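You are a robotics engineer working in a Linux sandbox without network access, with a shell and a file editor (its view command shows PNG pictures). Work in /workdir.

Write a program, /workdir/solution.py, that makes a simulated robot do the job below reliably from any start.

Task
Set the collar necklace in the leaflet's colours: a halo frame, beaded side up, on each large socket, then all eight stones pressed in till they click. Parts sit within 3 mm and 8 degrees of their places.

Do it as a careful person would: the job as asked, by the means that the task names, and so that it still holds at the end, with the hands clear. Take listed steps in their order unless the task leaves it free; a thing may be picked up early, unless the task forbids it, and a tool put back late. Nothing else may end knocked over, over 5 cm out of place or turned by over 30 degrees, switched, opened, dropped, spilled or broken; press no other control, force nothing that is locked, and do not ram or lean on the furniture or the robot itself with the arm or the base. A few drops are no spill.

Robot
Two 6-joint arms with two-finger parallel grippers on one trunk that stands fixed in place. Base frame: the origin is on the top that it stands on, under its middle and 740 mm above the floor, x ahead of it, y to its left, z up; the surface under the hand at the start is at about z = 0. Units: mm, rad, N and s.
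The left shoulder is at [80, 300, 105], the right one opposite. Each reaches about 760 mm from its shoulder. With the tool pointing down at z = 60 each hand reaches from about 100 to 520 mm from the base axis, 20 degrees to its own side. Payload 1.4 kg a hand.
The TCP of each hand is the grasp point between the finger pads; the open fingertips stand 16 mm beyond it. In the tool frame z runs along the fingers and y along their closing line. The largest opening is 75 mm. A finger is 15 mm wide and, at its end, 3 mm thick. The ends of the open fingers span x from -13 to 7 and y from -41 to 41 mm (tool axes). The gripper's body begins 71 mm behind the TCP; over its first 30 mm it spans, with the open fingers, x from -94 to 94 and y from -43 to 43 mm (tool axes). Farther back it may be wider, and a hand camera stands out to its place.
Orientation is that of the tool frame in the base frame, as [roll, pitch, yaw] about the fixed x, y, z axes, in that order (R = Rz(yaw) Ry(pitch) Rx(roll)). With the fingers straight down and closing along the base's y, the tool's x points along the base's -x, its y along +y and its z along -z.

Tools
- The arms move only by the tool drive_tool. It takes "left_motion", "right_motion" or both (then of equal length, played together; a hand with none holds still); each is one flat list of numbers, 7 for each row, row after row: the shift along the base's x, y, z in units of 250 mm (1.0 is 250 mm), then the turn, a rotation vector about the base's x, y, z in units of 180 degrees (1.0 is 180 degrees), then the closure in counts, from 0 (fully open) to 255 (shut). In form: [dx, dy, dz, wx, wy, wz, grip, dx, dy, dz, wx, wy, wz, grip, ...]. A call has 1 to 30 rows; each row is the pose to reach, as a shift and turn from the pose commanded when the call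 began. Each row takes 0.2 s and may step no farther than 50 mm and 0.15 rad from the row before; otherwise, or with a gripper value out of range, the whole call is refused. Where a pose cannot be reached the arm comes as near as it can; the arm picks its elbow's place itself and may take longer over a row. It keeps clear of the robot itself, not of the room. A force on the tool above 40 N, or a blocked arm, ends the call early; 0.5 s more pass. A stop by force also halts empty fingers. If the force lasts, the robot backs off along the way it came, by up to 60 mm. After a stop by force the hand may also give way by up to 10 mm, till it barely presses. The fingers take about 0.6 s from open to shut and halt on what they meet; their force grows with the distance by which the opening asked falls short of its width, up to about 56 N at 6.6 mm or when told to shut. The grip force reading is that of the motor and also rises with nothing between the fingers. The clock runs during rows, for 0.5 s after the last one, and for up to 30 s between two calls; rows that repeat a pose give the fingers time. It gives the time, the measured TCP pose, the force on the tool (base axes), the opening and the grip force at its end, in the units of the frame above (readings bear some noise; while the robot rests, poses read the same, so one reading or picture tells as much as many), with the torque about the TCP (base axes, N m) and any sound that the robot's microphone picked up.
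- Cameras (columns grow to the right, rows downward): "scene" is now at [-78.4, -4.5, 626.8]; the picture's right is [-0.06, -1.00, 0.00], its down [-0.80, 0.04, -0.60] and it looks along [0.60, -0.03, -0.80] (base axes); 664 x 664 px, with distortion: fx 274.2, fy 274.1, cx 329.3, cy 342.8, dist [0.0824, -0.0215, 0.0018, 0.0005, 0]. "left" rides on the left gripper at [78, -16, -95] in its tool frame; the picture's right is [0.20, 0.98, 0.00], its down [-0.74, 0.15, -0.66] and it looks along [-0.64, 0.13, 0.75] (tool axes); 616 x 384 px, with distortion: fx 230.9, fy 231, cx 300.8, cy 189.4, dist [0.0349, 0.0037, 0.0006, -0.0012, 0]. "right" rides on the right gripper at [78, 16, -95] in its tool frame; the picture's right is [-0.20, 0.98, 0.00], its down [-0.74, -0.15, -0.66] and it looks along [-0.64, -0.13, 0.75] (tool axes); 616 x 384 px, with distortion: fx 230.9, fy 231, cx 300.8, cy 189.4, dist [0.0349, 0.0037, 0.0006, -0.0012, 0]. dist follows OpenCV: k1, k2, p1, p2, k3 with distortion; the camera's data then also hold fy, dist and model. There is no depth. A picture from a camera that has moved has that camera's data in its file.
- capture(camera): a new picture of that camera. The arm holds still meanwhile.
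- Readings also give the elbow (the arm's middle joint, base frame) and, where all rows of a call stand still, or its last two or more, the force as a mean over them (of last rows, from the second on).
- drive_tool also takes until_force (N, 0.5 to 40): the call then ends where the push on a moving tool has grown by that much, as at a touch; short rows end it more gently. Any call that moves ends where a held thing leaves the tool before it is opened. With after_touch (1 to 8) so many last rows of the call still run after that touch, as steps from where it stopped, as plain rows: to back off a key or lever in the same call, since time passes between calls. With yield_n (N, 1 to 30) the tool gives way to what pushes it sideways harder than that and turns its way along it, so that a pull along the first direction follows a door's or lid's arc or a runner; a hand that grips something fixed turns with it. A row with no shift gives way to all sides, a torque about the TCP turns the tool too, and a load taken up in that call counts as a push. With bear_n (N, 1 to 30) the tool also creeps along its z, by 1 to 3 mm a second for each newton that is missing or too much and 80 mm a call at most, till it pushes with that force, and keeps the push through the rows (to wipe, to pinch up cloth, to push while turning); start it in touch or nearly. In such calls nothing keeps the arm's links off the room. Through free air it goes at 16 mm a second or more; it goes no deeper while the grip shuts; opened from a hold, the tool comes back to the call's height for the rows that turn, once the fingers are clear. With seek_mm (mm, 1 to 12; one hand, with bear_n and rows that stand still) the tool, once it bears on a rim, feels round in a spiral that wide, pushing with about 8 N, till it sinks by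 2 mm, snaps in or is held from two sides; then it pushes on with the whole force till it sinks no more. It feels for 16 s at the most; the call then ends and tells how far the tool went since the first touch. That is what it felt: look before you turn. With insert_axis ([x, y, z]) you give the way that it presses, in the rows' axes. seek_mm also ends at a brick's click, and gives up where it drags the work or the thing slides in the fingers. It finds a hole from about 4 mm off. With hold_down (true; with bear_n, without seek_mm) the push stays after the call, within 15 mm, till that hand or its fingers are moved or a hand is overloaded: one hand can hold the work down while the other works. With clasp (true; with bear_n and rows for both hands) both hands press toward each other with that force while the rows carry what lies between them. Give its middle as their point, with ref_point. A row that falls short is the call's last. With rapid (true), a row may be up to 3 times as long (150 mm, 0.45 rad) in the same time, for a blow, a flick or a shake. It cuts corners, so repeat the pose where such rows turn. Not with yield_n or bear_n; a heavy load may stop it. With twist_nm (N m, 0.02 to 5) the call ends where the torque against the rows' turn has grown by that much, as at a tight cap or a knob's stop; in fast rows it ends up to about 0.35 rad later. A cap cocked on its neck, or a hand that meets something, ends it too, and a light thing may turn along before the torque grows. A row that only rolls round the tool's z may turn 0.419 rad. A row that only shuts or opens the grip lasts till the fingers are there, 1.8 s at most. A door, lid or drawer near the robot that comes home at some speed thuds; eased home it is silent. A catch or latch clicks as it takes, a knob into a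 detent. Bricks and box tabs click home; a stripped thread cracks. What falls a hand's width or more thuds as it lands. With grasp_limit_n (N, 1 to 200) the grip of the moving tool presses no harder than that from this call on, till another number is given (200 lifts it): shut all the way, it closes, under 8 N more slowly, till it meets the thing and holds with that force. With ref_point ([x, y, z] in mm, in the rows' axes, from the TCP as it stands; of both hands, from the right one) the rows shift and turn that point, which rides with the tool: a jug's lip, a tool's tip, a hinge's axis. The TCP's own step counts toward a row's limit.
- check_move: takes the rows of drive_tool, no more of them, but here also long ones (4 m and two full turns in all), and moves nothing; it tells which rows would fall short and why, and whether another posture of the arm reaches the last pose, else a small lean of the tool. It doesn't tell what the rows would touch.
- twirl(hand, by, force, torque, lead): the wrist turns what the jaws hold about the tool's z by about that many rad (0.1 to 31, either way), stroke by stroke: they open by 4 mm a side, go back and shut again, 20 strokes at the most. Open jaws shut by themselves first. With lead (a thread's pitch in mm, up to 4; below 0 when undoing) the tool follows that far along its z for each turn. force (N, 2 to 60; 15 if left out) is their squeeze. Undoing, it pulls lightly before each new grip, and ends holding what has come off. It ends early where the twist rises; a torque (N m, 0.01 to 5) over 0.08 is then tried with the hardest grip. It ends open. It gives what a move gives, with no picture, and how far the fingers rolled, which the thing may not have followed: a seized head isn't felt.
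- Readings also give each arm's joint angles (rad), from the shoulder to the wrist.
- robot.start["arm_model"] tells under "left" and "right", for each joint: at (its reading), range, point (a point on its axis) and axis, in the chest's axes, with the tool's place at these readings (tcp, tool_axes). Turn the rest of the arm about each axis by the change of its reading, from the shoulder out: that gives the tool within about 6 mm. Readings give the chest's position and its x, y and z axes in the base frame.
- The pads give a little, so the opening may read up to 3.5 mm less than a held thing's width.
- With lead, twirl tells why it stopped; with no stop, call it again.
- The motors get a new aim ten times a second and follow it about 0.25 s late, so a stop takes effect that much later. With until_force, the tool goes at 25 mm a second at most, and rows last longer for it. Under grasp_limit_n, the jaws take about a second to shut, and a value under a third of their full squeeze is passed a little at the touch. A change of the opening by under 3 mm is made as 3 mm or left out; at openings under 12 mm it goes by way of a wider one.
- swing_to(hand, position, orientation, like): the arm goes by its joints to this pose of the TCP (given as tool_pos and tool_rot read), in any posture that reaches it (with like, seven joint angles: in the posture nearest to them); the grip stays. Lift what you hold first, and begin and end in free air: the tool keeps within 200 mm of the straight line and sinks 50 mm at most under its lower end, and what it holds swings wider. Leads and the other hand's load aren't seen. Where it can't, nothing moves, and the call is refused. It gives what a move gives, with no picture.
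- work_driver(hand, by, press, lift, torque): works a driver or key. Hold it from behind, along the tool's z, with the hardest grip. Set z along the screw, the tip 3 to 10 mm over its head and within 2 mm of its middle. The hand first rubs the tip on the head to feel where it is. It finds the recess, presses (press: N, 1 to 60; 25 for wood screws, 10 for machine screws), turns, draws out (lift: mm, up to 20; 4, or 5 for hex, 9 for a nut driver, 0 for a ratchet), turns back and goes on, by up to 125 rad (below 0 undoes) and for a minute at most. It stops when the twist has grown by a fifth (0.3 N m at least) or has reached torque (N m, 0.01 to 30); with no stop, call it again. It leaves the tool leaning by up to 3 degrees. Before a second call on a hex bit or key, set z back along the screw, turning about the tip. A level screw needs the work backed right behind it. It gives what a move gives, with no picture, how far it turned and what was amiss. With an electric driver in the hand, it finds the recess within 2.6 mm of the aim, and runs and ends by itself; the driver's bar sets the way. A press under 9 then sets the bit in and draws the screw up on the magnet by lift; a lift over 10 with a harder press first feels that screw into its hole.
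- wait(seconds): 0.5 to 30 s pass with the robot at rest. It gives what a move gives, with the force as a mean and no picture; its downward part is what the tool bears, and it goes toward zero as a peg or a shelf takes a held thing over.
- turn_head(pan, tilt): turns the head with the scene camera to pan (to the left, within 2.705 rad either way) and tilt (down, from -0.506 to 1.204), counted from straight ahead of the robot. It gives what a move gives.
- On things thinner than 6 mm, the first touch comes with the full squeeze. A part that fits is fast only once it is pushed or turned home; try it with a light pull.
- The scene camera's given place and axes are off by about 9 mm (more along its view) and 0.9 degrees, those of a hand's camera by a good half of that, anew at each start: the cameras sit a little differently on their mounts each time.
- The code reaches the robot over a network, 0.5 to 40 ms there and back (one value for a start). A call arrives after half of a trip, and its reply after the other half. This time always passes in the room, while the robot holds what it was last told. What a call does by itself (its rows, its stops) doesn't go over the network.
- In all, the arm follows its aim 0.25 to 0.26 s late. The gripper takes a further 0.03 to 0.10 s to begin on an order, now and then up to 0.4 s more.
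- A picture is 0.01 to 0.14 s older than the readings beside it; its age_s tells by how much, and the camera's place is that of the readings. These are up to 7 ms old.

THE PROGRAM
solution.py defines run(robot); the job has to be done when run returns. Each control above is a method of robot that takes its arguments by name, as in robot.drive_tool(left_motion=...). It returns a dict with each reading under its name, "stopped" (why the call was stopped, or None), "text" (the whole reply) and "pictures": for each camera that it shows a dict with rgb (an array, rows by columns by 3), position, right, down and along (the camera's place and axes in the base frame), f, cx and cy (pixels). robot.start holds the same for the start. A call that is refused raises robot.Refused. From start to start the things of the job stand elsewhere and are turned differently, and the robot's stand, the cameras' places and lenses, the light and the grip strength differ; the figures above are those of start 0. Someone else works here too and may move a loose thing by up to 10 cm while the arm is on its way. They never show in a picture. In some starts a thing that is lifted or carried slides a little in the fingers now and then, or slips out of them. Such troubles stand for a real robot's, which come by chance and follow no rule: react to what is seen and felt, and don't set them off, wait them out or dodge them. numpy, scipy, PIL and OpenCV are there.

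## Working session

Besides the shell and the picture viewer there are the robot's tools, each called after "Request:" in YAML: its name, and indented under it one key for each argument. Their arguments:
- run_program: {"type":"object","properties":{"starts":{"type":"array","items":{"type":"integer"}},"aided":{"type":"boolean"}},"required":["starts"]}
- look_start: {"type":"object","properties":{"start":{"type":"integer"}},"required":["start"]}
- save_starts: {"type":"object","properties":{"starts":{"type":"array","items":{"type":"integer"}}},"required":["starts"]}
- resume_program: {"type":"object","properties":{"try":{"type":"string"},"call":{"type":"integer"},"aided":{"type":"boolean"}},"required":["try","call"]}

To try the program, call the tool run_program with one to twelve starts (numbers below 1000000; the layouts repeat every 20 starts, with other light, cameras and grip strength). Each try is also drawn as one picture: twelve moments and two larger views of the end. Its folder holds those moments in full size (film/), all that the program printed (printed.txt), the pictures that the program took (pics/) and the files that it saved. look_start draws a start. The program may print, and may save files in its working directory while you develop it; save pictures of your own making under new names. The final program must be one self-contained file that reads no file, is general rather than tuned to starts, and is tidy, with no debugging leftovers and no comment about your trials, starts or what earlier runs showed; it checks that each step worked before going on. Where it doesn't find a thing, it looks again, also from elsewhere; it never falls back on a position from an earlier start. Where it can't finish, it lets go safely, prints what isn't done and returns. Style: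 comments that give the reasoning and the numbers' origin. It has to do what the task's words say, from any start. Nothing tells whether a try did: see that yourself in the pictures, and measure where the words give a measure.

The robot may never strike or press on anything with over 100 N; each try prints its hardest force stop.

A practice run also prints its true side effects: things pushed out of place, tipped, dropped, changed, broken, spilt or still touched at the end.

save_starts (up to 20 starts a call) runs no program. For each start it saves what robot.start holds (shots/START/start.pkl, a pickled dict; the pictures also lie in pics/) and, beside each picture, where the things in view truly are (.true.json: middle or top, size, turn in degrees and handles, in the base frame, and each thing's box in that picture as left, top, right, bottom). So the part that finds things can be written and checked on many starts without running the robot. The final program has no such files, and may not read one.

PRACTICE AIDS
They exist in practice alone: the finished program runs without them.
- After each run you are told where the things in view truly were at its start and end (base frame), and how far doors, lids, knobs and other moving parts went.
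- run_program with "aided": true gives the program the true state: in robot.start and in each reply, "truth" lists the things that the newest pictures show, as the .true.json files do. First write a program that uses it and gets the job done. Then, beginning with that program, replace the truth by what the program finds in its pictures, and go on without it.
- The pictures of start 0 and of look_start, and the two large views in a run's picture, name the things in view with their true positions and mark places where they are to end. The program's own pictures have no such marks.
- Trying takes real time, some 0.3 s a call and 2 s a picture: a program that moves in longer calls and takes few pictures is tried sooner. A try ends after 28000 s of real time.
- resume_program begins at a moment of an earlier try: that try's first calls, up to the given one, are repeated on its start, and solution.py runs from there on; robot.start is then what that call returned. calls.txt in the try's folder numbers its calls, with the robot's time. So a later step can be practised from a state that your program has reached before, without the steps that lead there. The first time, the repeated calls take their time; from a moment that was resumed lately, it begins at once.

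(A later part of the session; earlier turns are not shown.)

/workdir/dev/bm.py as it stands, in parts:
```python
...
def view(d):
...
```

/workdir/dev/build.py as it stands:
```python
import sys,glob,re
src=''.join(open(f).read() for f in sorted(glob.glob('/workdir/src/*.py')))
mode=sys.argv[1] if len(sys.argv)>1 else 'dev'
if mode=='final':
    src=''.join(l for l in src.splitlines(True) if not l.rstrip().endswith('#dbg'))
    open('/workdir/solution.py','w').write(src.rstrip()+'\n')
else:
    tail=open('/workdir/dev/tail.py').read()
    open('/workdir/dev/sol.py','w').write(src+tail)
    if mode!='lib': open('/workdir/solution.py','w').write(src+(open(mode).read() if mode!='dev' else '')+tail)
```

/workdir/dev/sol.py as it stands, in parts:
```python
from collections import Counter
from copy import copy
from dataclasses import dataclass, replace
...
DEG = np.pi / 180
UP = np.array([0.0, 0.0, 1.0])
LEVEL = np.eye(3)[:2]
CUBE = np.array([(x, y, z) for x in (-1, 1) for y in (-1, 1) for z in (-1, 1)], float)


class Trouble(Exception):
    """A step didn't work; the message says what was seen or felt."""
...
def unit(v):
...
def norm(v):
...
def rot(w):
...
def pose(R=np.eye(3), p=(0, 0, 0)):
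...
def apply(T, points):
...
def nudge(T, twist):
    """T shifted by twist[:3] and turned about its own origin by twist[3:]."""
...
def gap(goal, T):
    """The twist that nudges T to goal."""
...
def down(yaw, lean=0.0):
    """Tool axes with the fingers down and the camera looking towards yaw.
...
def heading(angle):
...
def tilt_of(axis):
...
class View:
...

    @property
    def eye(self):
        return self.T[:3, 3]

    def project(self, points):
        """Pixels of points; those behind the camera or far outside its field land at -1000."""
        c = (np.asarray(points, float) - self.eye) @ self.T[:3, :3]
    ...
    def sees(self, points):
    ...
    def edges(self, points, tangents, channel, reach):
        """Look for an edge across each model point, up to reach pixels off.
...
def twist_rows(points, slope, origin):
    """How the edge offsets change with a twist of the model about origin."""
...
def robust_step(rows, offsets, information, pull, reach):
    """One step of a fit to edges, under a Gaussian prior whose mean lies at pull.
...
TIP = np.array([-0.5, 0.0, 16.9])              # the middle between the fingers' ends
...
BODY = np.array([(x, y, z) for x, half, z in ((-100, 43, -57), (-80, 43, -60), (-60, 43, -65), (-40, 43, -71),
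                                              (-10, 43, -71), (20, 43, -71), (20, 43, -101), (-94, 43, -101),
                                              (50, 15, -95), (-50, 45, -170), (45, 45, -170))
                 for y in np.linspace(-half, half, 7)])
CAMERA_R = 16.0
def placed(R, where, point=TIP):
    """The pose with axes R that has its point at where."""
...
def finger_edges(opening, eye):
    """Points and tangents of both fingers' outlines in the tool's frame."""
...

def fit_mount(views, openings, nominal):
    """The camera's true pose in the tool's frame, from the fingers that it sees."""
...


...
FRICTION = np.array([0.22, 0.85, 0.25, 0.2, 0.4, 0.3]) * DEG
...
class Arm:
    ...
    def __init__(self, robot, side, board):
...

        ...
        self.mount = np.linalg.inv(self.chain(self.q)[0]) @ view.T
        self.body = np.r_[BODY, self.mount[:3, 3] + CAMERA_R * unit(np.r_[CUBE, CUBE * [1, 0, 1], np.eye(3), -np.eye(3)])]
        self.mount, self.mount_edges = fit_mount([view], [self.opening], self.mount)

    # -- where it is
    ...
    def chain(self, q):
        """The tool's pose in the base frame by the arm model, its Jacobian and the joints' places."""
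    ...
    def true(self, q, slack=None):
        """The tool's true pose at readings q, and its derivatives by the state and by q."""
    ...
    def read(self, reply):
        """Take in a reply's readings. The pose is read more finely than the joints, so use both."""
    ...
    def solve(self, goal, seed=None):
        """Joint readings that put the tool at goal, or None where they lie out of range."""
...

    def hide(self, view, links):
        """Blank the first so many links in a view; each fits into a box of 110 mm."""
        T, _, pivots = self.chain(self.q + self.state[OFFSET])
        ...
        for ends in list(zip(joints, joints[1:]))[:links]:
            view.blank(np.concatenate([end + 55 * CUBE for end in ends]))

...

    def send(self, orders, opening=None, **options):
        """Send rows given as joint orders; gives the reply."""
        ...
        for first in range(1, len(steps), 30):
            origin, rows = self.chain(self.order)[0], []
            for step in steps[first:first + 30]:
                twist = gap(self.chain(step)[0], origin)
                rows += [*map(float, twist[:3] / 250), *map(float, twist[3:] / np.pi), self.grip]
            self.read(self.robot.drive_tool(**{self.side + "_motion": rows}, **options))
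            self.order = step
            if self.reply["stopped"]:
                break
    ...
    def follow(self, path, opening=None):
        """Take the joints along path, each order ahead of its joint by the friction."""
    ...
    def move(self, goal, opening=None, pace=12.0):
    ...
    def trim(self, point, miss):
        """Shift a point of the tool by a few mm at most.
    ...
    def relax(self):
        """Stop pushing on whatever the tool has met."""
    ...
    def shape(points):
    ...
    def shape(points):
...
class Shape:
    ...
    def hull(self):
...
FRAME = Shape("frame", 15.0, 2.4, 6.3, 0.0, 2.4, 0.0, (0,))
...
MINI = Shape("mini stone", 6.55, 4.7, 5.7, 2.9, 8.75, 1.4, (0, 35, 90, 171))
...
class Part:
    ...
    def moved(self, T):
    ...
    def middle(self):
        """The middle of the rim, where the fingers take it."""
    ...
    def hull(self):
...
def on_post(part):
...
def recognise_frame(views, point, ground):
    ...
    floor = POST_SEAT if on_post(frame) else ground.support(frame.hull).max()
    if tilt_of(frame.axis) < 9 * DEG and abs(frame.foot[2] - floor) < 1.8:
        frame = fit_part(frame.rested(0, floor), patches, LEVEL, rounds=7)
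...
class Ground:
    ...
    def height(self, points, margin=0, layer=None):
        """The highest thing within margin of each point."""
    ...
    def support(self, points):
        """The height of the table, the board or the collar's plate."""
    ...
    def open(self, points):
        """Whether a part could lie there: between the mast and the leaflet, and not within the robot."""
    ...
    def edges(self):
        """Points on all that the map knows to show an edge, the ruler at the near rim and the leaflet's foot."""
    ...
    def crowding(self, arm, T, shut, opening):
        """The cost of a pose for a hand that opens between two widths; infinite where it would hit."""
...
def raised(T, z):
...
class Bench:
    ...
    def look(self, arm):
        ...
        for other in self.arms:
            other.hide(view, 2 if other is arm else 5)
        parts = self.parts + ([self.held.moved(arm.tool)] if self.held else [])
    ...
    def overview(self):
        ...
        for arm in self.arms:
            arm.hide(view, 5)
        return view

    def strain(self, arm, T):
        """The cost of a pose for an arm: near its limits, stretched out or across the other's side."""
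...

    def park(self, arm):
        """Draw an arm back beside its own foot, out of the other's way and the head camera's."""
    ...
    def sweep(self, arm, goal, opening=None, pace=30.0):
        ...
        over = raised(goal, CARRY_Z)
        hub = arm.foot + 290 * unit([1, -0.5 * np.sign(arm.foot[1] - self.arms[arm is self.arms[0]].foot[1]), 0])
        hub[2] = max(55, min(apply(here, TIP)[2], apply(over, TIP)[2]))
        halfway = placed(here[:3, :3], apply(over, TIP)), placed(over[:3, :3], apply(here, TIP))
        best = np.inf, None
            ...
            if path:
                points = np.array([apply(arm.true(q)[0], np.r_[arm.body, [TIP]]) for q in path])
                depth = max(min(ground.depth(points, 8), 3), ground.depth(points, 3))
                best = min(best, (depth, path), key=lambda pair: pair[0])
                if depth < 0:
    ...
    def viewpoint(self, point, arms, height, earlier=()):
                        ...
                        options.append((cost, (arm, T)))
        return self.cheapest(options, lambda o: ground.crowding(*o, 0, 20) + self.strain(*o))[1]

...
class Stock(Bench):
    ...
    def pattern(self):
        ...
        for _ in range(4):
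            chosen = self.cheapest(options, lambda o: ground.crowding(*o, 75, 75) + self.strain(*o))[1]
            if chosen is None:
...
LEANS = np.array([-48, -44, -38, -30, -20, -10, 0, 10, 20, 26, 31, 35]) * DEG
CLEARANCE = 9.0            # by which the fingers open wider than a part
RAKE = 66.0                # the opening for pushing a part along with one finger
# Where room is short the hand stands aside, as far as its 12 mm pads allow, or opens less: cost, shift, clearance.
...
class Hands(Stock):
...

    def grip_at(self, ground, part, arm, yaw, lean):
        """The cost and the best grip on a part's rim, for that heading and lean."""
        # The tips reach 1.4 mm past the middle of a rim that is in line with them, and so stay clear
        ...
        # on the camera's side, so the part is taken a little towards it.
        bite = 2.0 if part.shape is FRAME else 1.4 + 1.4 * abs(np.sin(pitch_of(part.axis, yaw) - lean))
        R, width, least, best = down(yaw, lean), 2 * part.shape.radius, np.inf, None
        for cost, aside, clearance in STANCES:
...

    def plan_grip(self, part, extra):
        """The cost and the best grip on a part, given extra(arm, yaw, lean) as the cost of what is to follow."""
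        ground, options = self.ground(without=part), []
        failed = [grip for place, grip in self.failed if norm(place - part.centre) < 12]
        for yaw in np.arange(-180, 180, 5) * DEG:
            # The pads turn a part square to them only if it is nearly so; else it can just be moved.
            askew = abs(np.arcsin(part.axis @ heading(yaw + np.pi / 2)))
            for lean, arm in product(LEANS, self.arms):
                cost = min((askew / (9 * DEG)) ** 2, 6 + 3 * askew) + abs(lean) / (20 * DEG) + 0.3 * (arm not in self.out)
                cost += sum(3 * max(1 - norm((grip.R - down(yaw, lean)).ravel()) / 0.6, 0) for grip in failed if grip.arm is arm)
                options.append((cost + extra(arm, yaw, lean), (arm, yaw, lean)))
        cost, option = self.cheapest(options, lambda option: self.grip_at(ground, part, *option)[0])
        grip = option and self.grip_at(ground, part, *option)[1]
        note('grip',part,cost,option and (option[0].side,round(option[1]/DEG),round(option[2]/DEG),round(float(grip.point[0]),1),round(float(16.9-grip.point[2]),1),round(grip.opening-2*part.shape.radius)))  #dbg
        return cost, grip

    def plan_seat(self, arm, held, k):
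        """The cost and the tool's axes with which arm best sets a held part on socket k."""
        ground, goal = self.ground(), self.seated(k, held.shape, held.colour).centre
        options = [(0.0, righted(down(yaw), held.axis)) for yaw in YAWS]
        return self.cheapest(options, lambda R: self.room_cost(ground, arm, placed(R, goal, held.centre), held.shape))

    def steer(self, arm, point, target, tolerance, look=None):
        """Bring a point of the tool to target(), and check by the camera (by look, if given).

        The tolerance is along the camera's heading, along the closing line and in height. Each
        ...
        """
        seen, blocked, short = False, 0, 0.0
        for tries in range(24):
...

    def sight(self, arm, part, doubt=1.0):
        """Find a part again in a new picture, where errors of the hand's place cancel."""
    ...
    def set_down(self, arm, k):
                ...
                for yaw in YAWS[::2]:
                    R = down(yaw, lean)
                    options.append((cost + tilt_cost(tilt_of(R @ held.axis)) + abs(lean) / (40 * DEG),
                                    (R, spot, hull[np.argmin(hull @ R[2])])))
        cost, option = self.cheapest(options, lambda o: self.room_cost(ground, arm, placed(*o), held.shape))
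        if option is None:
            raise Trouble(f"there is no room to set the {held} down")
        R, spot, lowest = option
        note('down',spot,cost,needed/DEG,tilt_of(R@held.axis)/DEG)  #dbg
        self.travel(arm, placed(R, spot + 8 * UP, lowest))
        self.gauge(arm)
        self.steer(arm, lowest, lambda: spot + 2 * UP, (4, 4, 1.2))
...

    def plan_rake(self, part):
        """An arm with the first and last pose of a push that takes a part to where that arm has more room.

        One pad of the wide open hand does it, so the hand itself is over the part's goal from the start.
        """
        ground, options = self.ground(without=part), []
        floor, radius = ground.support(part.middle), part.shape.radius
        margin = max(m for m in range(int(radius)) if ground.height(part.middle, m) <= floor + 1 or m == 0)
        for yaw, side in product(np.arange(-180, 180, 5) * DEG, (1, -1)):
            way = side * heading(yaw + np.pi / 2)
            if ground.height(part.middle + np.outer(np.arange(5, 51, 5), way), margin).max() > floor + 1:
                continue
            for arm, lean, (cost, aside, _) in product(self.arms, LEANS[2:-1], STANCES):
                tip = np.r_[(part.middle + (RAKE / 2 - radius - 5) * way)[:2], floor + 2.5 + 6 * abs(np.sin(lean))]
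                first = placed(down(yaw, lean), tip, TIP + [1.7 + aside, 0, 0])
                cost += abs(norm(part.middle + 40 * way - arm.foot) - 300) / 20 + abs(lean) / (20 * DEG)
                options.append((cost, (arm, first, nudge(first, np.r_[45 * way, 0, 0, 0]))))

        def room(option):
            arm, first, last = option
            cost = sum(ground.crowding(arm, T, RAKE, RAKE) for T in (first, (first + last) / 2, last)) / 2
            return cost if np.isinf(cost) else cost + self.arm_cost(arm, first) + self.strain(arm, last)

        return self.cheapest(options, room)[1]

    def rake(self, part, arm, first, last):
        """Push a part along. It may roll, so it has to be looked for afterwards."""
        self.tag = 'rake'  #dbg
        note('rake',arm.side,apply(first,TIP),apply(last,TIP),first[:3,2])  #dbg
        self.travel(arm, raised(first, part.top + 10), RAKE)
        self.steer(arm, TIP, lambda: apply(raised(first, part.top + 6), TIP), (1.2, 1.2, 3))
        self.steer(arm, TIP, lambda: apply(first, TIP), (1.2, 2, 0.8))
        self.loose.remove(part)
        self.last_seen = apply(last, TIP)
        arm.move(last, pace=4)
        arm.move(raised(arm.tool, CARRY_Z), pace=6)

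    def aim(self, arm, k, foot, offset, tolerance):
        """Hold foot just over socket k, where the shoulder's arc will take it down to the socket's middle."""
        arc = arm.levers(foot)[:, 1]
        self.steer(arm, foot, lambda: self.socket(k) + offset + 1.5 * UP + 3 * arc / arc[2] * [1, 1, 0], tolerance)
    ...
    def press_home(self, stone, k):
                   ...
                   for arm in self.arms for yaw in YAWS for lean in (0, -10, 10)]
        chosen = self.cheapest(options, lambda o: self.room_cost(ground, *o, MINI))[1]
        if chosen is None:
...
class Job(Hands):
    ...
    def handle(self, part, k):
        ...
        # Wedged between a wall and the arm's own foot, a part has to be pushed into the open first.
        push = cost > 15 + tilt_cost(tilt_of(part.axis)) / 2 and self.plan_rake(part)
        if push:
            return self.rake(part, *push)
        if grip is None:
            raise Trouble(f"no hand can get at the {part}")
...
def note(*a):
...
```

```bash
cd /workdir && cp -r src /tmp/src_v019 && python3 - <<'E'
import re
def sub(f,a,b,n=1):
    s=open(f).read();assert s.count(a)>=1,(f,a);assert n==0 or s.count(a)==n,(f,a,s.count(a));open(f,'w').write(s.replace(a,b))
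B,A,N,S,H,J,P='src/10_base.py','src/30_arm.py','src/60_bench.py','src/70_stock.py','src/80_hands.py','src/90_job.py','src/45_parts.py'
sub(B,"from collections import Counter\n","import re\nfrom collections import Counter\n")
sub(B,"CUBE = np.array([(x, y, z) for x in (-1, 1) for y in (-1, 1) for z in (-1, 1)], float)\n",
"BALL = np.array([np.divide(v, np.linalg.norm(v)) for v in product((-1, 0, 1), repeat=3) if any(v)])\n")
sub(A,"""        self.body = np.r_[BODY, self.mount[:3, 3] + CAMERA_R * unit(np.r_[CUBE, CUBE * [1, 0, 1], np.eye(3), -np.eye(3)])]
        self.mount, self.mount_edges = fit_mount([view], [self.opening], self.mount)
""","""        self.body = np.r_[BODY, self.mount[:3, 3] + CAMERA_R * BALL]
        self.mount = fit_mount(view, self.opening, self.mount)
""")
s=open('src/20_model.py').read();i=s.index('def fit_mount')
open('src/20_model.py','w').write(s[:i]+'''def fit_mount(view, opening, nominal):
    """The camera's true pose in the tool's frame, from the fingers that it sees."""
    information = np.diag(1 / np.array([6, 6, 6, 0.4 * DEG, 0.4 * DEG, 0.4 * DEG]) ** 2)
    view.T = nominal
    for reach in (22, 14, 8, 4, 2, 1.5):
        points, tangents = finger_edges(opening, view.eye)
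        offset, slope, step = view.edges(points, tangents, (0.3, 0.2, 0.5), reach)
        rows = -twist_rows(points, slope, view.eye)[step > 0]
        view.T = nudge(view.T, robust_step(rows, offset[step > 0], information, gap(nominal, view.T), reach)[0])
    return view.T
''')
sub(A,'''    def hide(self, view, links):
        """Blank the first so many links in a view; each fits into a box of 110 mm."""''','''    def hide(self, view, links=5, radius=68):
        """Blank the first so many links in a view. They are up to 100 mm thick, and their place is less sure."""''')
sub(A,"end + 55 * CUBE","end + radius * BALL")
sub(A,'''    def send(self, orders, opening=None, **options):''','''    def rows(self, orders):
        """Joint orders as the robot takes them."""
        origin, rows = self.chain(self.order)[0], []
        for order in orders:
            twist = gap(self.chain(order)[0], origin)
            rows += [*map(float, twist[:3] / 250), *map(float, twist[3:] / np.pi), self.grip]
        return {self.side + "_motion": rows}

    def held_back(self, path):
        """Ask the robot at which rows of a joint path, counted from 1, it would keep the arm off itself."""
        text = self.robot.check_move(**self.rows(path)).get(f"{self.side} hand would fall short", "")
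        return [int(row) for row in re.findall(r"\\d+", text.split("(")[0])]

    def send(self, orders, opening=None, **options):''')
sub(A,'''            origin, rows = self.chain(self.order)[0], []
            for step in steps[first:first + 30]:
                twist = gap(self.chain(step)[0], origin)
                rows += [*map(float, twist[:3] / 250), *map(float, twist[3:] / np.pi), self.grip]
            self.read(self.robot.drive_tool(**{self.side + "_motion": rows}, **options))
            self.order = step
''','''            batch = steps[first:first + 30]
            self.read(self.robot.drive_tool(**self.rows(batch), **options))
            self.order = batch[-1]
''')
sub(A,'''    @property
    def load(self):
        """The upward force on the tool; up to 13 N of it may be the joints' friction."""
        return self.reply[self.side + "_contact_force"][2]
''','''    @property
    def straining(self):
        """Whether the arm pushes on something: by more than friction explains in its force, or in its lag."""
        return (self.reply[self.side + "_contact_force"][2] > 13
                or (np.abs(self.order - self.q) - FRICTION).max() > 0.8 * DEG)
''')
sub(N,'''            other.hide(view, 2 if other is arm else 5)''','''            other.hide(view, *((2, 46) if other is arm else ()))''')
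sub(N,"arm.hide(view, 5)","arm.hide(view)")
s=open(N).read();i=s.index('    def strain');k=s.index('    def park')
open(N,'w').write(s[:i]+'''    def cramp(self, arm, T):
        """How far the hand comes into the zones round the feet and the mast where the robot may hold it back."""
        hand = apply(T, np.r_[arm.body, [TIP]])[:, :2]
        zones = [(other.foot[:2], 125) for other in self.arms] + [(np.linalg.inv(self.board)[:2, 3], 135)]
        return max(radius - norm(hand - middle).min() for middle, radius in zones)

    def strain(self, arm, T):
        """The cost of a pose for an arm: near its limits or the robot, stretched out or across the other's side."""
        across = apply(self.board, T[:3, 3])[1] * (-1 if arm.side == "left" else 1)
        q = arm.solve(T) if across < 260 and norm(T[:2, 3] - arm.foot[:2]) < 620 else None
        # Folded by more than 148 degrees, the arm comes near itself.
        if q is None or arm.room(q) < 2 * DEG or q[2] > 148 * DEG:
            return np.inf
        return (max(1 - arm.room(q) / (12 * DEG), 0) + 2 * max(q[2] - 2.0, 0) + 0.25 * abs(q[5])
                + max(across, 0) / 150 + max(across - 150, 0) / 40 + max(self.cramp(arm, T) - 20, 0) / 50)

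    def reachable(self, arm, T):
        """Whether the robot lets a hand come down to a pose, with 5 mm to spare towards the nearest foot."""
        foot = min((other.foot for other in self.arms), key=lambda foot: norm(foot - T[:3, 3]))
        if self.cramp(arm, T) < 0 and foot is arm.foot or norm(foot - T[:3, 3]) > 300 and self.cramp(arm, T) < 0:
            return True
        spare = nudge(T, np.r_[5 * unit((foot - T[:3, 3]) * [1, 1, 0]), 0, 0, 0])
        path = [arm.solve(goal) for goal in (placed(down(0), self.hub(arm, 90)), raised(T, 60), spare)]
        if any(q is None for q in path):
            return False
        path = [(arm.q + path[0]) / 2, path[0], (path[0] + path[1]) / 2, *path[1:]]
        return len(path) not in arm.held_back(path)

    def cheapest(self, options, extra):
        """Of (cost, (arm, pose, ...)) pairs, the cheapest in reach once the slow extra(arm, pose, ...) is added.

        After setbacks the costs are shaken a little, so that what failed isn't tried just so again.
        """
        best = np.inf, None
        options = [(cost + 0.3 * min(self.setbacks, 4) * self.rng.random(), option) for cost, option in options]
        for cost, option in sorted(options, key=lambda pair: pair[0]):
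            if cost >= best[0]:
                break
            cost += extra(*option)
            if cost < best[0] and self.reachable(*option[:2]):
                best = cost, option
        return best

    def hub(self, arm, z):
        """A place in the open, ahead of an arm and towards the robot's middle."""
        return arm.foot + 290 * self.to_base_axes(unit([1, -0.5 if arm.side == "left" else 0.5, 0])) + z * UP

'''.replace("self.to_base_axes(unit([1, -0.5 if arm.side == \"left\" else 0.5, 0]))","unit([1, -0.5 if arm.side == \"left\" else 0.5, 0]) @ self.board[:3, :3]").replace('''        foot = min((other.foot for other in self.arms), key=lambda foot: norm(foot - T[:3, 3]))
        if self.cramp(arm, T) < 0 and foot is arm.foot or norm(foot - T[:3, 3]) > 300 and self.cramp(arm, T) < 0:
            return True
''','''        foot = min((other.foot for other in self.arms), key=lambda foot: norm(foot - T[:3, 3]))
        if self.cramp(arm, T) < 0 and norm(T[:3, 3] - arm.foot) < norm(T[:3, 3] - foot) + 200:
            return True
''')+s[k:])
sub(N,'''        hub = arm.foot + 290 * unit([1, -0.5 * np.sign(arm.foot[1] - self.arms[arm is self.arms[0]].foot[1]), 0])
        hub[2] = max(55, min(apply(here, TIP)[2], apply(over, TIP)[2]))
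''','''        hub = self.hub(arm, max(55, min(apply(here, TIP)[2], apply(over, TIP)[2])))
''')
sub(N,'''                points = np.array([apply(arm.true(q)[0], np.r_[arm.body, [TIP]]) for q in path])
                depth = max(min(ground.depth(points, 8), 3), ground.depth(points, 3))
''','''                poses = [arm.true(q)[0] for q in path]
                points = np.array([apply(T, np.r_[arm.body, [TIP]]) for T in poses])
                depth = max(min(ground.depth(points, 8), 3), ground.depth(points, 3))
                if depth < 4 and max(self.cramp(arm, T) for T in poses) > 0:
                    depth = 4 if arm.held_back(path[::-(len(path) // 30 + 1)][::-1]) else depth
''')
sub(N,'''        return self.cheapest(options, lambda o: ground.crowding(*o, 0, 20) + self.strain(*o))[1]''',
'''        return self.cheapest(options, lambda arm, T: ground.crowding(arm, T, 0, 20) + self.strain(arm, T))[1]''')
sub(S,"lambda o: ground.crowding(*o, 75, 75) + self.strain(*o)","lambda arm, T: ground.crowding(arm, T, 75, 75) + self.strain(arm, T)")
# hands
sub(H,'''    def grip_at(self, ground, part, arm, yaw, lean):
        """The cost and the best grip on a part's rim, for that heading and lean."""''','''    def grip_at(self, ground, part, arm, R):
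        """The cost and the best grip on a part's rim with the tool's axes R."""''')
sub(H,'''        bite = 2.0 if part.shape is FRAME else 1.4 + 1.4 * abs(np.sin(pitch_of(part.axis, yaw) - lean))
        R, width, least, best = down(yaw, lean), 2 * part.shape.radius, np.inf, None''','''        bite = 2.0 if part.shape is FRAME else 1.4 + 1.4 * abs(part.axis @ R[:, 0])
        width, least, best = 2 * part.shape.radius, np.inf, None''')
s=open(H).read();i=s.index('    def plan_grip');k=s.index('    def steer')
open(H,'w').write(s[:i]+'''    def plan_grip(self, part, extra):
        """The cost and the best grip on a part, given extra(arm, yaw, lean) as the cost of what is to follow."""
        ground, options = self.ground(without=part), []
        failed = [grip for place, grip in self.failed if norm(place - part.centre) < 12]
        for yaw, lean in product(FINE_YAWS, LEANS):
            R = down(yaw, lean)
            # The pads turn a part square to them only if it is nearly so; else it can just be moved.
            askew = abs(np.arcsin(part.axis @ R[:, 1]))
            for arm in self.arms:
                cost = min((askew / (9 * DEG)) ** 2, 6 + 3 * askew) + abs(lean) / (20 * DEG) + extra(arm, yaw, lean)
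                cost += sum(max(3 - 5 * norm((grip.R - R).ravel()), 0) for grip in failed if grip.arm is arm)
                options.append((cost + 0.3 * (arm not in self.out), (arm, placed(R, part.middle))))
        cost, option = self.cheapest(options, lambda arm, T: self.grip_at(ground, part, arm, T[:3, :3])[0])
        grip = option and self.grip_at(ground, part, option[0], option[1][:3, :3])[1]
        note('grip',part,cost,option and (option[0].side,round(np.arctan2(-grip.R[0,1],grip.R[1,1])/DEG),round(np.arcsin(grip.R[2,0])/DEG),round(float(grip.point[0]),1),round(float(16.9-grip.point[2]),1),round(grip.opening-2*part.shape.radius)))  #dbg
        return cost, grip

    def plan_seat(self, arm, held, k):
        """The cost and the tool's axes with which arm best sets a held part on socket k."""
        ground, goal = self.ground(), self.seated(k, held.shape, held.colour).centre
        options = [(0.0, (arm, placed(righted(down(yaw), held.axis), goal, held.centre))) for yaw in YAWS]
        cost, option = self.cheapest(options, lambda arm, T: self.room_cost(ground, arm, T, held.shape))
        return cost, option and option[1][:3, :3]

'''+s[k:])
sub(H,"CLEARANCE = 9.0 ","FINE_YAWS = np.arange(-180, 180, 5) * DEG\nCLEARANCE = 9.0 ")
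s=open(H).read();i=s.index('        seen, blocked, short = False');k=s.index('    def sight')
open(H,'w').write(s[:i]+'''        seen, blocked, far, short = False, 0, 0, 0.0
        for tries in range(28):
            T = arm.tool
            miss, side = target() + short * UP - apply(T, point), unit(T[:3, 1] * [1, 1, 0])
            off = norm(np.array([np.cross(side, UP), side, UP]) @ miss / tolerance)
            if off < 1.2 + max(tries - 8, 0) / 7:
                if seen:
                    note('steer',tries,miss)  #dbg
                    return
                (look or self.look)(arm)
                seen = True
                continue
            seen, far = False, far + (norm(miss) > 5)
            if far > 4:
                break
            if norm(miss) > 5:
                arm.move(pose(T[:3, :3], T[:3, 3] + miss), pace=6)
            else:
                arm.trim(point, miss)
            sunk = (apply(T, point) - apply(arm.tool, point))[2]
            blocked += miss[2] < -0.4 and sunk < -0.3 * miss[2] and arm.straining
            if blocked == 2:
                # The hand stands on something. A little short of the aim will do, more won't.
                arm.relax()
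                blocked, short = 0, (apply(arm.tool, point) - target())[2] + 0.3
                note('blocked',short,arm.reply[arm.side+'_contact_force'])  #dbg
                if short > 2.3:
                    raise Trouble(f"the {arm.side} hand meets something {short:.1f} mm over its aim")
        raise Trouble(f"the {arm.side} hand stays {norm(miss):.1f} mm off its aim")

'''+s[k:])
sub(H,'''                    R = down(yaw, lean)
                    options.append((cost + tilt_cost(tilt_of(R @ held.axis)) + abs(lean) / (40 * DEG),
                                    (R, spot, hull[np.argmin(hull @ R[2])])))
        cost, option = self.cheapest(options, lambda o: self.room_cost(ground, arm, placed(*o), held.shape))
        if option is None:
            raise Trouble(f"there is no room to set the {held} down")
        R, spot, lowest = option
''','''                    R = down(yaw, lean)
                    options.append((cost + tilt_cost(tilt_of(R @ held.axis)) + abs(lean) / (40 * DEG),
                                    (arm, placed(R, spot, hull[np.argmin(hull @ R[2])]))))
        cost, option = self.cheapest(options, lambda arm, T: self.room_cost(ground, arm, T, held.shape))
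        if option is None:
            raise Trouble(f"there is no room to set the {held} down")
        R = option[1][:3, :3]
        lowest = hull[np.argmin(hull @ R[2])]
        spot = apply(option[1], lowest)
''')
s=open(H).read();i=s.index('    def plan_rake');k=s.index('    def aim')
open(H,'w').write(s[:i]+'''    def plan_rake(self, part):
        """The cost and the best push that takes a part into the open: arm, first and last pose, opening.

        With the far pad of a wide open hand, the hand itself is over the part's goal from the start.
        Shut fingers can also lean sideways, which lets the other arm reach across.
        """
        ground, options = self.ground(without=part), []
        floor, radius = ground.support(part.middle), part.shape.radius
        margin = max(m for m in range(int(radius)) if ground.height(part.middle, m) <= floor + 1 or m == 0)
        styles = [(66, 0)] + [(0, roll * DEG) for roll in (-26, -13, 0, 13, 26)]
        for yaw, side in product(FINE_YAWS, (1, -1)):
            way = side * heading(yaw + np.pi / 2)
            if ground.height(part.middle + np.outer(np.arange(5, RAKE + 6, 5), way), margin).max() > floor + 1:
                continue
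            # The part's goal should be clear of the robot and of walls, and handy for the nearer arm.
            goal = part.middle + (RAKE - 5) * way
            handy = abs(min(norm(goal - arm.foot) for arm in self.arms) - 300) / 30
            handy += sum(ground.height(goal, room) > floor + 1 for room in (12, 20)) + 9 * (not ground.open(goal))
            for (opening, roll), lean, aside in product(styles, LEANS[2:-1], (1, -2, -5, -8)):
                # The finger comes down 5 mm behind the part; shut fingers are 6 mm thick.
                tip = part.middle + ((opening / 2 or -3) - radius - 5) * way
                tip[2] = floor + 2.5 + 6 * abs(np.sin(lean)) + 3 * abs(np.sin(roll))
                first = placed(rot(roll * heading(yaw)) @ down(yaw, lean), tip, TIP + [aside, 0, 0])
                cost = handy + (abs(lean) + abs(roll)) / (20 * DEG) + (aside / 6) ** 2
                options += [(cost, (arm, first, nudge(first, np.r_[RAKE * way, 0, 0, 0]), opening)) for arm in self.arms]

        def room(arm, first, last, opening):
            cost = 0.0
            for T in (first, (first + last) / 2, last):
                cost += ground.crowding(arm, T, opening, opening) / 2 if np.isfinite(cost) else 0
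            return cost if np.isinf(cost) else cost + self.arm_cost(arm, first) + self.strain(arm, last) / 2

        return self.cheapest(options, room)

    def rake(self, part, arm, first, last, opening):
        """Push a part along. It may roll, so it has to be looked for afterwards."""
        self.tag = 'rake'  #dbg
        note('rake',arm.side,apply(first,TIP),apply(last,TIP),first[:3,2],opening)  #dbg
        self.travel(arm, raised(first, part.top + 10), opening)
        self.steer(arm, TIP, lambda: apply(raised(first, part.top + 6), TIP), (1.2, 1.2, 3))
        self.steer(arm, TIP, lambda: apply(first, TIP), (1.2, 2, 0.8))
        self.loose.remove(part)
        self.last_seen = part.centre + (last - first)[:3, 3]
        arm.move(last, pace=4)
        arm.move(raised(arm.tool, CARRY_Z), pace=6)

'''+s[k:])
sub(H,"RAKE = 66.0                # the opening for pushing a part along with one finger","RAKE = 50.0                # by which a part that can't be gripped is pushed along")
sub(H,"lambda o: self.room_cost(ground, *o, MINI)","lambda arm, T: self.room_cost(ground, arm, T, MINI)")
sub(J,'''        push = cost > 15 + tilt_cost(tilt_of(part.axis)) / 2 and self.plan_rake(part)
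        if push:
            return self.rake(part, *push)
''','''        cost -= 0.6 * tilt_cost(tilt_of(part.axis))
        if cost > 7.5:
            self.retire()
            effort, push = self.plan_rake(part)
            note('rake?',effort,cost)  #dbg
            if effort < cost + 5:
                return self.rake(part, *push)
''')
# frames on posts, resting stones
sub(P,'''    if tilt_of(frame.axis) < 9 * DEG and abs(frame.foot[2] - floor) < 1.8:''','''    if on_post(frame) or tilt_of(frame.axis) < 9 * DEG and abs(frame.foot[2] - floor) < 1.8:''')
E
grep -n "CUBE\|\.load\b" src/*.py dev/*.py | grep -v "pickle\|json\|sol.py"; cat dev/bm.py dev/data.py dev/mkdata.py
```

```text
import sys,glob,pickle;sys.path.insert(0,'/workdir/dev')
import os;os.environ['OMP_NUM_THREADS']=os.environ['OPENBLAS_NUM_THREADS']='1'
from sv import *
from multiprocessing import Pool
cv2.setNumThreads(1)
def view(d):
    P=dict(d['P']);P['rgb']=cv2.imdecode(P['rgb'],1);v=View(P);v.T=d['mount'];hide_hand(v,d['opening']);v.T=d['T']
    v.__dict__.update({k:x for k,x in d.items() if k not in('T','P')});return v
def cases(pat='',kind=None):
    for f in sorted(glob.glob(f'/workdir/data/{pat}*.pkl')):
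        for c in pickle.load(open(f,'rb')):
            if not kind or c['kind']==kind: c['run']=f.split('/')[-1][:-4].replace('_start','.');yield c
def ground_of(v): return Ground(v.collar,[(-400,0,50,700)],[Part(FRAME,'gold',c+1.0*UP,UP) for n,c,t in v.truth if 'halo' in n])
def inspect_case(c):
    vs=[view(d) for d in c['views']];g=ground_of(vs[-1]);s=recognise_stone(vs,c['point']-2.35*UP,g);S=[]
    if s and c['truth']:
        for d in c['sights']:
            v=view(d);t=[x for x in v.truth if x[0]==c['truth'][0] and norm(x[1]-c['truth'][1])<2.5]
            P=Patch(v,s.middle);f=fit_part(s,[P],P.shifts((1.5,1.5,.5)),rounds=8);side=unit(v.T[:3,0]*[1,1,0])
            S.append((v.n,bool(t),f.score,(f.centre-s.centre)@np.cross(UP,side),(f.centre-s.centre)@side))
    return dict(run=c['run'],n=c['n'],truth=c['truth'],stone=s and vars(s)|{'shape':s.shape.name},sights=S)
def report(R):
    err={};sc={};sg={}
    for r in R:
        s,t=r['stone'],r['truth'];tag=f"{r['run']} {r['n']}"
        if t is None:
            if s and s['score']>.15: print('FALSE',tag,s['shape'],s['colour'],round(s['score'],2),s['centre'])
            continue
        col=t[0].split()[0];kind=col+(' over' if t[2]>120 else ' side' if t[2]>70 else '')
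        if not s: print('NONE',tag,t);continue
        tilt=tilt_of(s['axis'])/DEG
        bad=('mini' in t[0])!=('mini' in s['shape']) or s['colour'] not in((col,) if t[2]<80 else (col,None)) or abs(tilt-t[2])>12 or s['score']<.25
        if bad: print('BAD',tag,t[0],t[2],'->',s['shape'],s['colour'],round(tilt),round(s['score'],2))
        err.setdefault(kind,[]).append(tilt-t[2]);sc.setdefault(kind,[]).append(s['score'])
        for n,ok,score,a,b in r['sights']:
            if ok: sg.setdefault(kind,[]).append((score,a,b))
            if ok!=(score>.1): print('SIGHT',tag,n,kind,ok,round(score,2),round(a,1),round(b,1))
    for k in sorted(err):
        G=np.array(sg.get(k,[(0,0,0)]))
        print(f'{k:12s} n {len(err[k]):3d} tilt rms {np.sqrt(np.mean(np.clip(err[k],-15,15)**2)):.1f} score min {min(sc[k]):.2f} med {np.median(sc[k]):.2f} | sight n {len(G):3d} min {G[:,0].min():.2f} med {np.median(G[:,0]):.2f} along {G[:,1].mean():.2f}±{G[:,1].std():.2f} side {G[:,2].mean():.2f}±{G[:,2].std():.2f}')
if __name__=='__main__':
    with Pool(2) as p: R=p.map(inspect_case,list(cases(sys.argv[1] if len(sys.argv)>1 else '','inspect')),chunksize=2)
    report(R)
# close-view groups with truth, cached
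import sys;sys.path.insert(0,'/workdir/dev')
from sv import *
import os
def board_of(L):
    for n,k,r in L:
        for t in r.get('truth') or []:
            if 'board' in t['name']: return t
def groups(run,tags=('close',)):
    """(run, views, truth name, truth centre in board frame, tilt) for each run of views with one tag"""
    d=glob.glob(f'/workdir/runs/{run}*')[0];st,L=pickle.load(open(d+'/log.pkl','rb'));V=load(run)
    b=board_of([(0,0,st)]+L);B=np.linalg.inv(flat_pose(b['centre'][0],b['centre'][1],np.radians(b['yaw']+90)))
    for v in V: v.truth=[(t['name'],apply(B,t['centre']),t['tilt']) for t in L[v.n-1][2]['truth'] if 'snap' in t['name'] or 'halo' in t['name']]
    return V
# mkdata.py RUN... : cut inspect / sight / gauge cases out of aided runs -> /workdir/data/RUN.pkl
import sys,glob,pickle,re,os;sys.path.insert(0,'/workdir/dev')
from sol import *
os.makedirs('/workdir/data',exist_ok=True)
def vec(s): return np.array([float(x) for x in re.findall(r'-?\d+\.?\d*(?:e-?\d+)?',s)])
for pat in sys.argv[1:]:
  for d in sorted(glob.glob(f'/workdir/runs/{pat}*')):
    st,L=pickle.load(open(d+'/log.pkl','rb'));ev=pickle.load(open(d+'/ev.pkl','rb'))
    if not st.get('truth'): continue
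    b=[t for r in [st]+[x[2] for x in L] for t in r.get('truth') or [] if 'board' in t['name']][0]
    B=np.linalg.inv(flat_pose(b['centre'][0],b['centre'][1],np.radians(b['yaw']+90)));V={}
    for n,k,e in ev:
        if k=='view' and e.get('tag') not in('survey','leaflet'):
            V[n]=dict(e,n=n,P=list(L[n-1][2]['pictures'].values())[0],truth=[(t['name'],apply(B,t['centre']),t['tilt']) for t in L[n-1][2]['truth'] if 'snap' in t['name'] or 'halo' in t['name']])
    cases=[];cur=None
    for line in open(d+'/notes.txt'):
        m=re.match(r'\[(\d+)\] (\S+) (.*)',line)
        if not m: continue
        n,kind,rest=int(m[1]),m[2],m[3]
        if kind=='inspect' and n in V:
            p=vec(rest[rest.find('['):rest.find(']')]);vs=[V[k] for k in V if n-14<k<=n and V[k]['tag']=='close'][-3:]
            t=[x for v in vs for x in v['truth'] if 'snap' in x[0] and norm((x[1]-p)[:2])<9]
            cur=dict(kind='inspect',n=n,point=p,views=vs,truth=t[-1] if t else None,sights=[]);cases.append(cur)
        elif kind=='==' and 'frame' in rest:
            cur=dict(kind='frame',n=n,point=vec(rest[rest.find('['):rest.find(']')]),colour=rest.split()[1],sights=[]);cases.append(cur)
        elif kind=='sight' and n in V and cur and V[n]['tag']=='pick': cur['sights'].append(V[n])
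        elif kind=='gauge' and n in V:
            if not cases or cases[-1]['kind']!='gauge': cases.append(dict(kind='gauge',n=n,views=[]))
            cases[-1]['views'].append(V[n])
    name=d.split('/')[-1];pickle.dump(cases,open(f'/workdir/data/{name}.pkl','wb'));print(name,Counter(c['kind'] for c in cases))
```

```bash
cd /workdir && python3 dev/build.py lib && python3 dev/mkdata.py 019 2>&1 | tail -5 && time python3 dev/bm.py 2>&1 | tail -45
```

```text
019_start212 Counter({'inspect': 15, 'gauge': 15, 'frame': 5})
019_start215 Counter({'gauge': 19, 'inspect': 18, 'frame': 5})
019_start216 Counter({'inspect': 26, 'gauge': 23, 'frame': 7})
019_start217 Counter({'inspect': 27, 'gauge': 17, 'frame': 5})
019_start218 Counter({'inspect': 23, 'gauge': 21, 'frame': 5})
BAD 016.10 60 white mini snap 54 -> mini stone white 72 0.24
SIGHT 016.16 101 123 red over True 0.06 0.4 -1.3
FALSE 016.18 215 mini stone white 0.16 [-22.66   1.06  14.1 ]
BAD 016.18 982 white mini snap 90 -> mini stone white 100 0.21
BAD 016.18 1193 white mini snap 90 -> mini stone None 171 -0.0
BAD 019.212 61 white mini snap 0 -> mini stone white 27 0.51
BAD 019.216 276 white mini snap 90 -> mini stone None 171 0.37
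BAD 019.217 63 red mini snap 35 -> mini stone red 0 0.67
BAD 019.217 862 red mini snap 35 -> mini stone red 22 0.65
BAD 019.217 934 red mini snap 35 -> mini stone red 19 0.66
BAD 019.217 1024 red mini snap 35 -> mini stone red 22 0.58
BAD 019.217 1059 red mini snap 35 -> mini stone red 0 0.74
SIGHT 019.217 1059 1063 red True 0.02 1.9 -0.1
BAD 019.217 1079 red mini snap 35 -> mini stone red 0 0.72
BAD 019.217 1137 red mini snap 35 -> mini stone red 23 0.65
BAD 019.217 1174 red mini snap 35 -> mini stone red 21 0.62
SIGHT 019.217 1209 1212 red True 0.06 0.7 0.8
BAD 019.217 1229 red mini snap 35 -> mini stone red 19 0.66
BAD 019.218 66 red mini snap 0 -> mini stone red 27 0.47
BAD 019.218 746 red mini snap 0 -> mini stone red 15 0.48
BAD 019.218 766 red mini snap 0 -> mini stone red 35 0.53
pink         n  27 tilt rms 2.2 score min 0.56 med 0.78 | sight n  84 min 0.38 med 0.59 along 0.06±0.25 side 0.16±0.28
pink over    n   2 tilt rms 2.3 score min 0.66 med 0.68 | sight n   6 min 0.79 med 0.82 along 0.40±0.59 side 0.20±0.24
pink side    n   2 tilt rms 3.6 score min 0.39 med 0.42 | sight n   5 min 0.44 med 0.47 along 0.18±0.10 side -0.30±0.09
purple       n  13 tilt rms 1.1 score min 0.52 med 0.61 | sight n  44 min 0.25 med 0.49 along 0.17±0.20 side 0.07±0.39
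purple over  n   5 tilt rms 1.3 score min 0.54 med 0.64 | sight n   8 min 0.22 med 0.26 along -0.21±0.94 side -0.21±0.31
purple side  n   2 tilt rms 0.0 score min 0.29 med 0.36 | sight n   3 min 0.35 med 0.37 along 0.07±0.21 side -0.30±0.08
red          n  31 tilt rms 10.4 score min 0.30 med 0.65 | sight n  63 min 0.02 med 0.58 along 0.01±0.53 side -0.07±0.46
red over     n  15 tilt rms 2.1 score min 0.53 med 0.59 | sight n  22 min 0.06 med 0.30 along 0.23±0.53 side -0.71±1.18
red side     n   3 tilt rms 2.1 score min 0.41 med 0.46 | sight n   4 min 0.41 med 0.48 along 0.11±0.05 side 0.33±0.23
teal         n  37 tilt rms 1.5 score min 0.39 med 0.75 | sight n 115 min 0.26 med 0.49 along 0.05±0.27 side 0.02±0.29
white        n  63 tilt rms 4.1 score min 0.24 med 0.51 | sight n 121 min 0.17 med 0.43 along -0.09±0.50 side -0.03±0.51
white over   n  10 tilt rms 0.0 score min 0.51 med 0.56 | sight n  19 min 0.20 med 0.35 along -0.04±0.23 side 0.03±0.86
white side   n  10 tilt rms 8.1 score min -0.00 med 0.41 | sight n   8 min 0.34 med 0.39 along 0.09±0.51 side 0.08±0.13
real	1m44.141s
user	3m23.327s
sys	0m1.715s
```

```bash
cd /workdir && cat dev/vc.py dev/sv.py | head -90
```

```text
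# vc.py run.n ... : show inspect cases (3 views + up to 3 sights)
from bm import *
want=sys.argv[1:];rows=[]
C={f"{c['run']}.{c['n']}":c for w in {w.split('.')[0] for w in want} for c in cases(w,'inspect')}
for w in want:
    c=C[w];vs=[view(d) for d in c['views']];g=ground_of(vs[-1]);s=recognise_stone(vs,c['point']-2.35*UP,g);r=[]
    for v in vs:
        P=Patch(v,s.middle if s else c['point']);r+=[text(show(P,None,120,13),w),text(show(P,s,120,13),f'{s.score:.2f} t{tilt_of(s.axis)/DEG:.0f}' if s else '')]
    while len(r)<6: r.append(r[0]*0)
    for d in c['sights'][:1]+c['sights'][1:][-2:]:
        v=view(d);P=Patch(v,s.middle);f=fit_part(s,[P],P.shifts((1.5,1.5,.5)),rounds=8);r+=[text(show(P,None,120,13),str(v.n)),text(show(P,f,120,13),f'{f.score:.2f}')]
    while len(r)<12: r.append(r[0]*0)
    rows+=r;print(w,c['truth'],s and (s.centre,s.axis))
sheet(rows,12)
# survey data loader
import sys;sys.path.insert(0,'/workdir/dev')
import sol,pickle,json,glob
from sol import *
from old import truth
def load(run,tags=None):
    run=glob.glob(f'/workdir/runs/{run}*')[0]
    st,L=pickle.load(open(run+'/log.pkl','rb'));ev=pickle.load(open(run+'/ev.pkl','rb'));V=[]
    for n,k,d in ev:
        if k!='view' or (tags and d.get('tag') not in tags): continue
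        P=dict(list(L[n-1][2]['pictures'].values())[0]);P['rgb']=cv2.imdecode(P['rgb'],1);v=View(P)
        v.T=d['mount'];hide_hand(v,d['opening']);v.T=d['T'];v.__dict__.update({k:x for k,x in d.items() if k!='T'});v.n=n;V.append(v)
    return V
def crop(v,c,half=16,size=150,draw=None):
    # virtual pinhole view centred on c, upright
    z=unit(c-v.eye);x=unit(np.cross(z,UP));y=np.cross(z,x);g=np.linspace(-half,half,size)
    P=c+g[None,:,None]*x+g[:,None,None]*y
    im=np.clip(v.sample(v.project(P),how=cv2.INTER_CUBIC),0,255).astype(np.uint8)[...,::-1].copy()
    for pts,col in draw or []:
        d=pts-v.eye;q=v.eye+d*(norm(c-v.eye)/(d@z))[:,None]-c
        for a,b in zip(q@x,q@y): cv2.circle(im,(int(round((a+half)/2/half*(size-1)*8)),int(round((b+half)/2/half*(size-1)*8))),4,col,-1,cv2.LINE_AA,3)
    return im
def sheet(ims,n,out='/tmp/a.png'):
    ims=list(ims)
    while len(ims)%n: ims.append(ims[0]*0)
    cv2.imwrite(out,np.vstack([np.hstack(ims[i:i+n]) for i in range(0,len(ims),n)]))
def text(im,s,y=11): cv2.putText(im,s,(2,y),0,.4,(0,255,255),1);return im
def show(patch,part,size=200,half=17):
    k=size/2/half;g=((np.arange(size)/k-half+patch.HALF)/patch.PITCH).astype(np.float32);X,Y=np.meshgrid(g,g)
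    im=np.clip(cv2.remap(patch.rgb,X,Y,cv2.INTER_LINEAR),0,255).astype(np.uint8)[...,::-1].copy()
    if part is not None:
        p,n,w=patch.outline(part.shape,part.colour not in(None,'white','black','gold'),part.centre[None],part.axis[None],28)
        for r,col in enumerate([(0,255,255),(0,0,255),(0,255,0),(255,255,0)]):
            for q in p[0,r][w[0,r]>1e-4]: cv2.circle(im,tuple(np.round((q+half)*k*8).astype(int).tolist()),5,col,-1,cv2.LINE_AA,3)
    return im
def shape_of(n): return FRAME if 'frame' in n else MINI if 'mini' in n else LARGE
def near(V,c,n=4,lim=200): return sorted([v for v in V if v.placed and norm(v.eye-c)<lim and v.sees(c+np.array([[0,0,0],[8,0,0],[-8,0,0],[0,8,0],[0,-8,0]])).all()],key=lambda v:norm(v.eye-c))[:n]
def scene(run):
    run=glob.glob(f'/workdir/runs/{run}*')[0];st,L=pickle.load(open(run+'/log.pkl','rb'))
    P=dict([r['pictures']['scene'] for n,k,r in L if n=='capture' and k['camera']=='scene'][0]);P['rgb']=cv2.imdecode(P['rgb'],1)
    b,v,c=find_board(P);v.placed=True
    class R: start=st
    B=Bench(R);return B,v
def survey(r,s):
    V=load(f'{r}_start{s}',['survey']);B,sv=scene(f'{r}_start{s}')
    run=glob.glob(f'/workdir/runs/{r}_start{s}*')[0];st,L=pickle.load(open(run+'/log.pkl','rb'));first=True
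    for i,(n,k,rep) in enumerate(L):
        if n=='drive_tool':
            for a in B.arms: a.read(rep)
        elif first:
            first=False
            for a in B.arms: a.hide(sv,5)
        for v in V:
            if v.n==i+1:
                for a in B.arms: a.hide(v,2 if a.side==v.side else 5)
    B.collar=V[-1].collar
    if s==135: V=[v for v in V if v.n<49]
    T=truth(s)+[('white mini',np.array(p),0) for k,p in ((17,(24,-47,14)),(18,(84,48,14))) if k==s%20]
    return B,V,sv,[t for t in T if 'board' not in t[0] and 'coll' not in t[0] and 'leaf' not in t[0]]
SURV=[('011',s) for s in (130,135,136,137,139)]+[('009',s) for s in (110,115,116,117,118,119)]
def held_of(v):
    h=dict(v.held);h['shape']={s.name:s for s in(FRAME,LARGE,MINI)}[h['shape']];return Part(**h)
def own(v):
    w=copy(v);w.T=v.mount;return w
```

```bash
cd /workdir/dev && python3 vc.py 019.218.746 019.218.766 019.217.862 019.217.1059 019.217.1229 019.216.1014 019.216.1055 019.212.61 019.218.865 2>&1 | cut -c1-200
```

```text
019.218.746 ('red mini snap', array([-205., -185.,    6.]), 0) (array([-205.09, -185.16,    9.15]), array([-0.15, -0.2 ,  0.97]))
019.218.766 ('red mini snap', array([-205., -185.,    6.]), 0) (array([-205.55, -185.18,    7.97]), array([-0.23,  0.53,  0.82]))
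019.217.862 ('red mini snap', array([-153., -105.,    5.]), 35) (array([-154.61, -105.07,    8.76]), array([-0.36,  0.09,  0.93]))
019.217.1059 ('red mini snap', array([-153., -105.,    5.]), 35) (array([-154.45, -104.93,    8.75]), array([0., 0., 1.]))
019.217.1229 ('red mini snap', array([-153., -105.,    5.]), 35) (array([-154.6 , -104.96,    9.08]), array([-0.31,  0.11,  0.94]))
019.216.1014 ('red mini snap', array([-69., -91.,  13.]), 35) (array([-71.08, -92.16,  16.41]), array([-0.45, -0.18,  0.87]))
019.216.1055 ('red mini snap', array([-81., -90.,  13.]), 35) (array([-81.14, -88.76,  16.27]), array([-0.05,  0.48,  0.87]))
019.212.61 ('white mini snap', array([ 40., -50.,  14.]), 0) (array([ 40.21, -50.34,  16.92]), array([ 0.01, -0.45,  0.89]))
019.218.865 ('white mini snap', array([84., 48., 14.]), 0) (array([84.39, 48.92, 15.29]), array([-0.06, -0.  ,  1.  ]))
```

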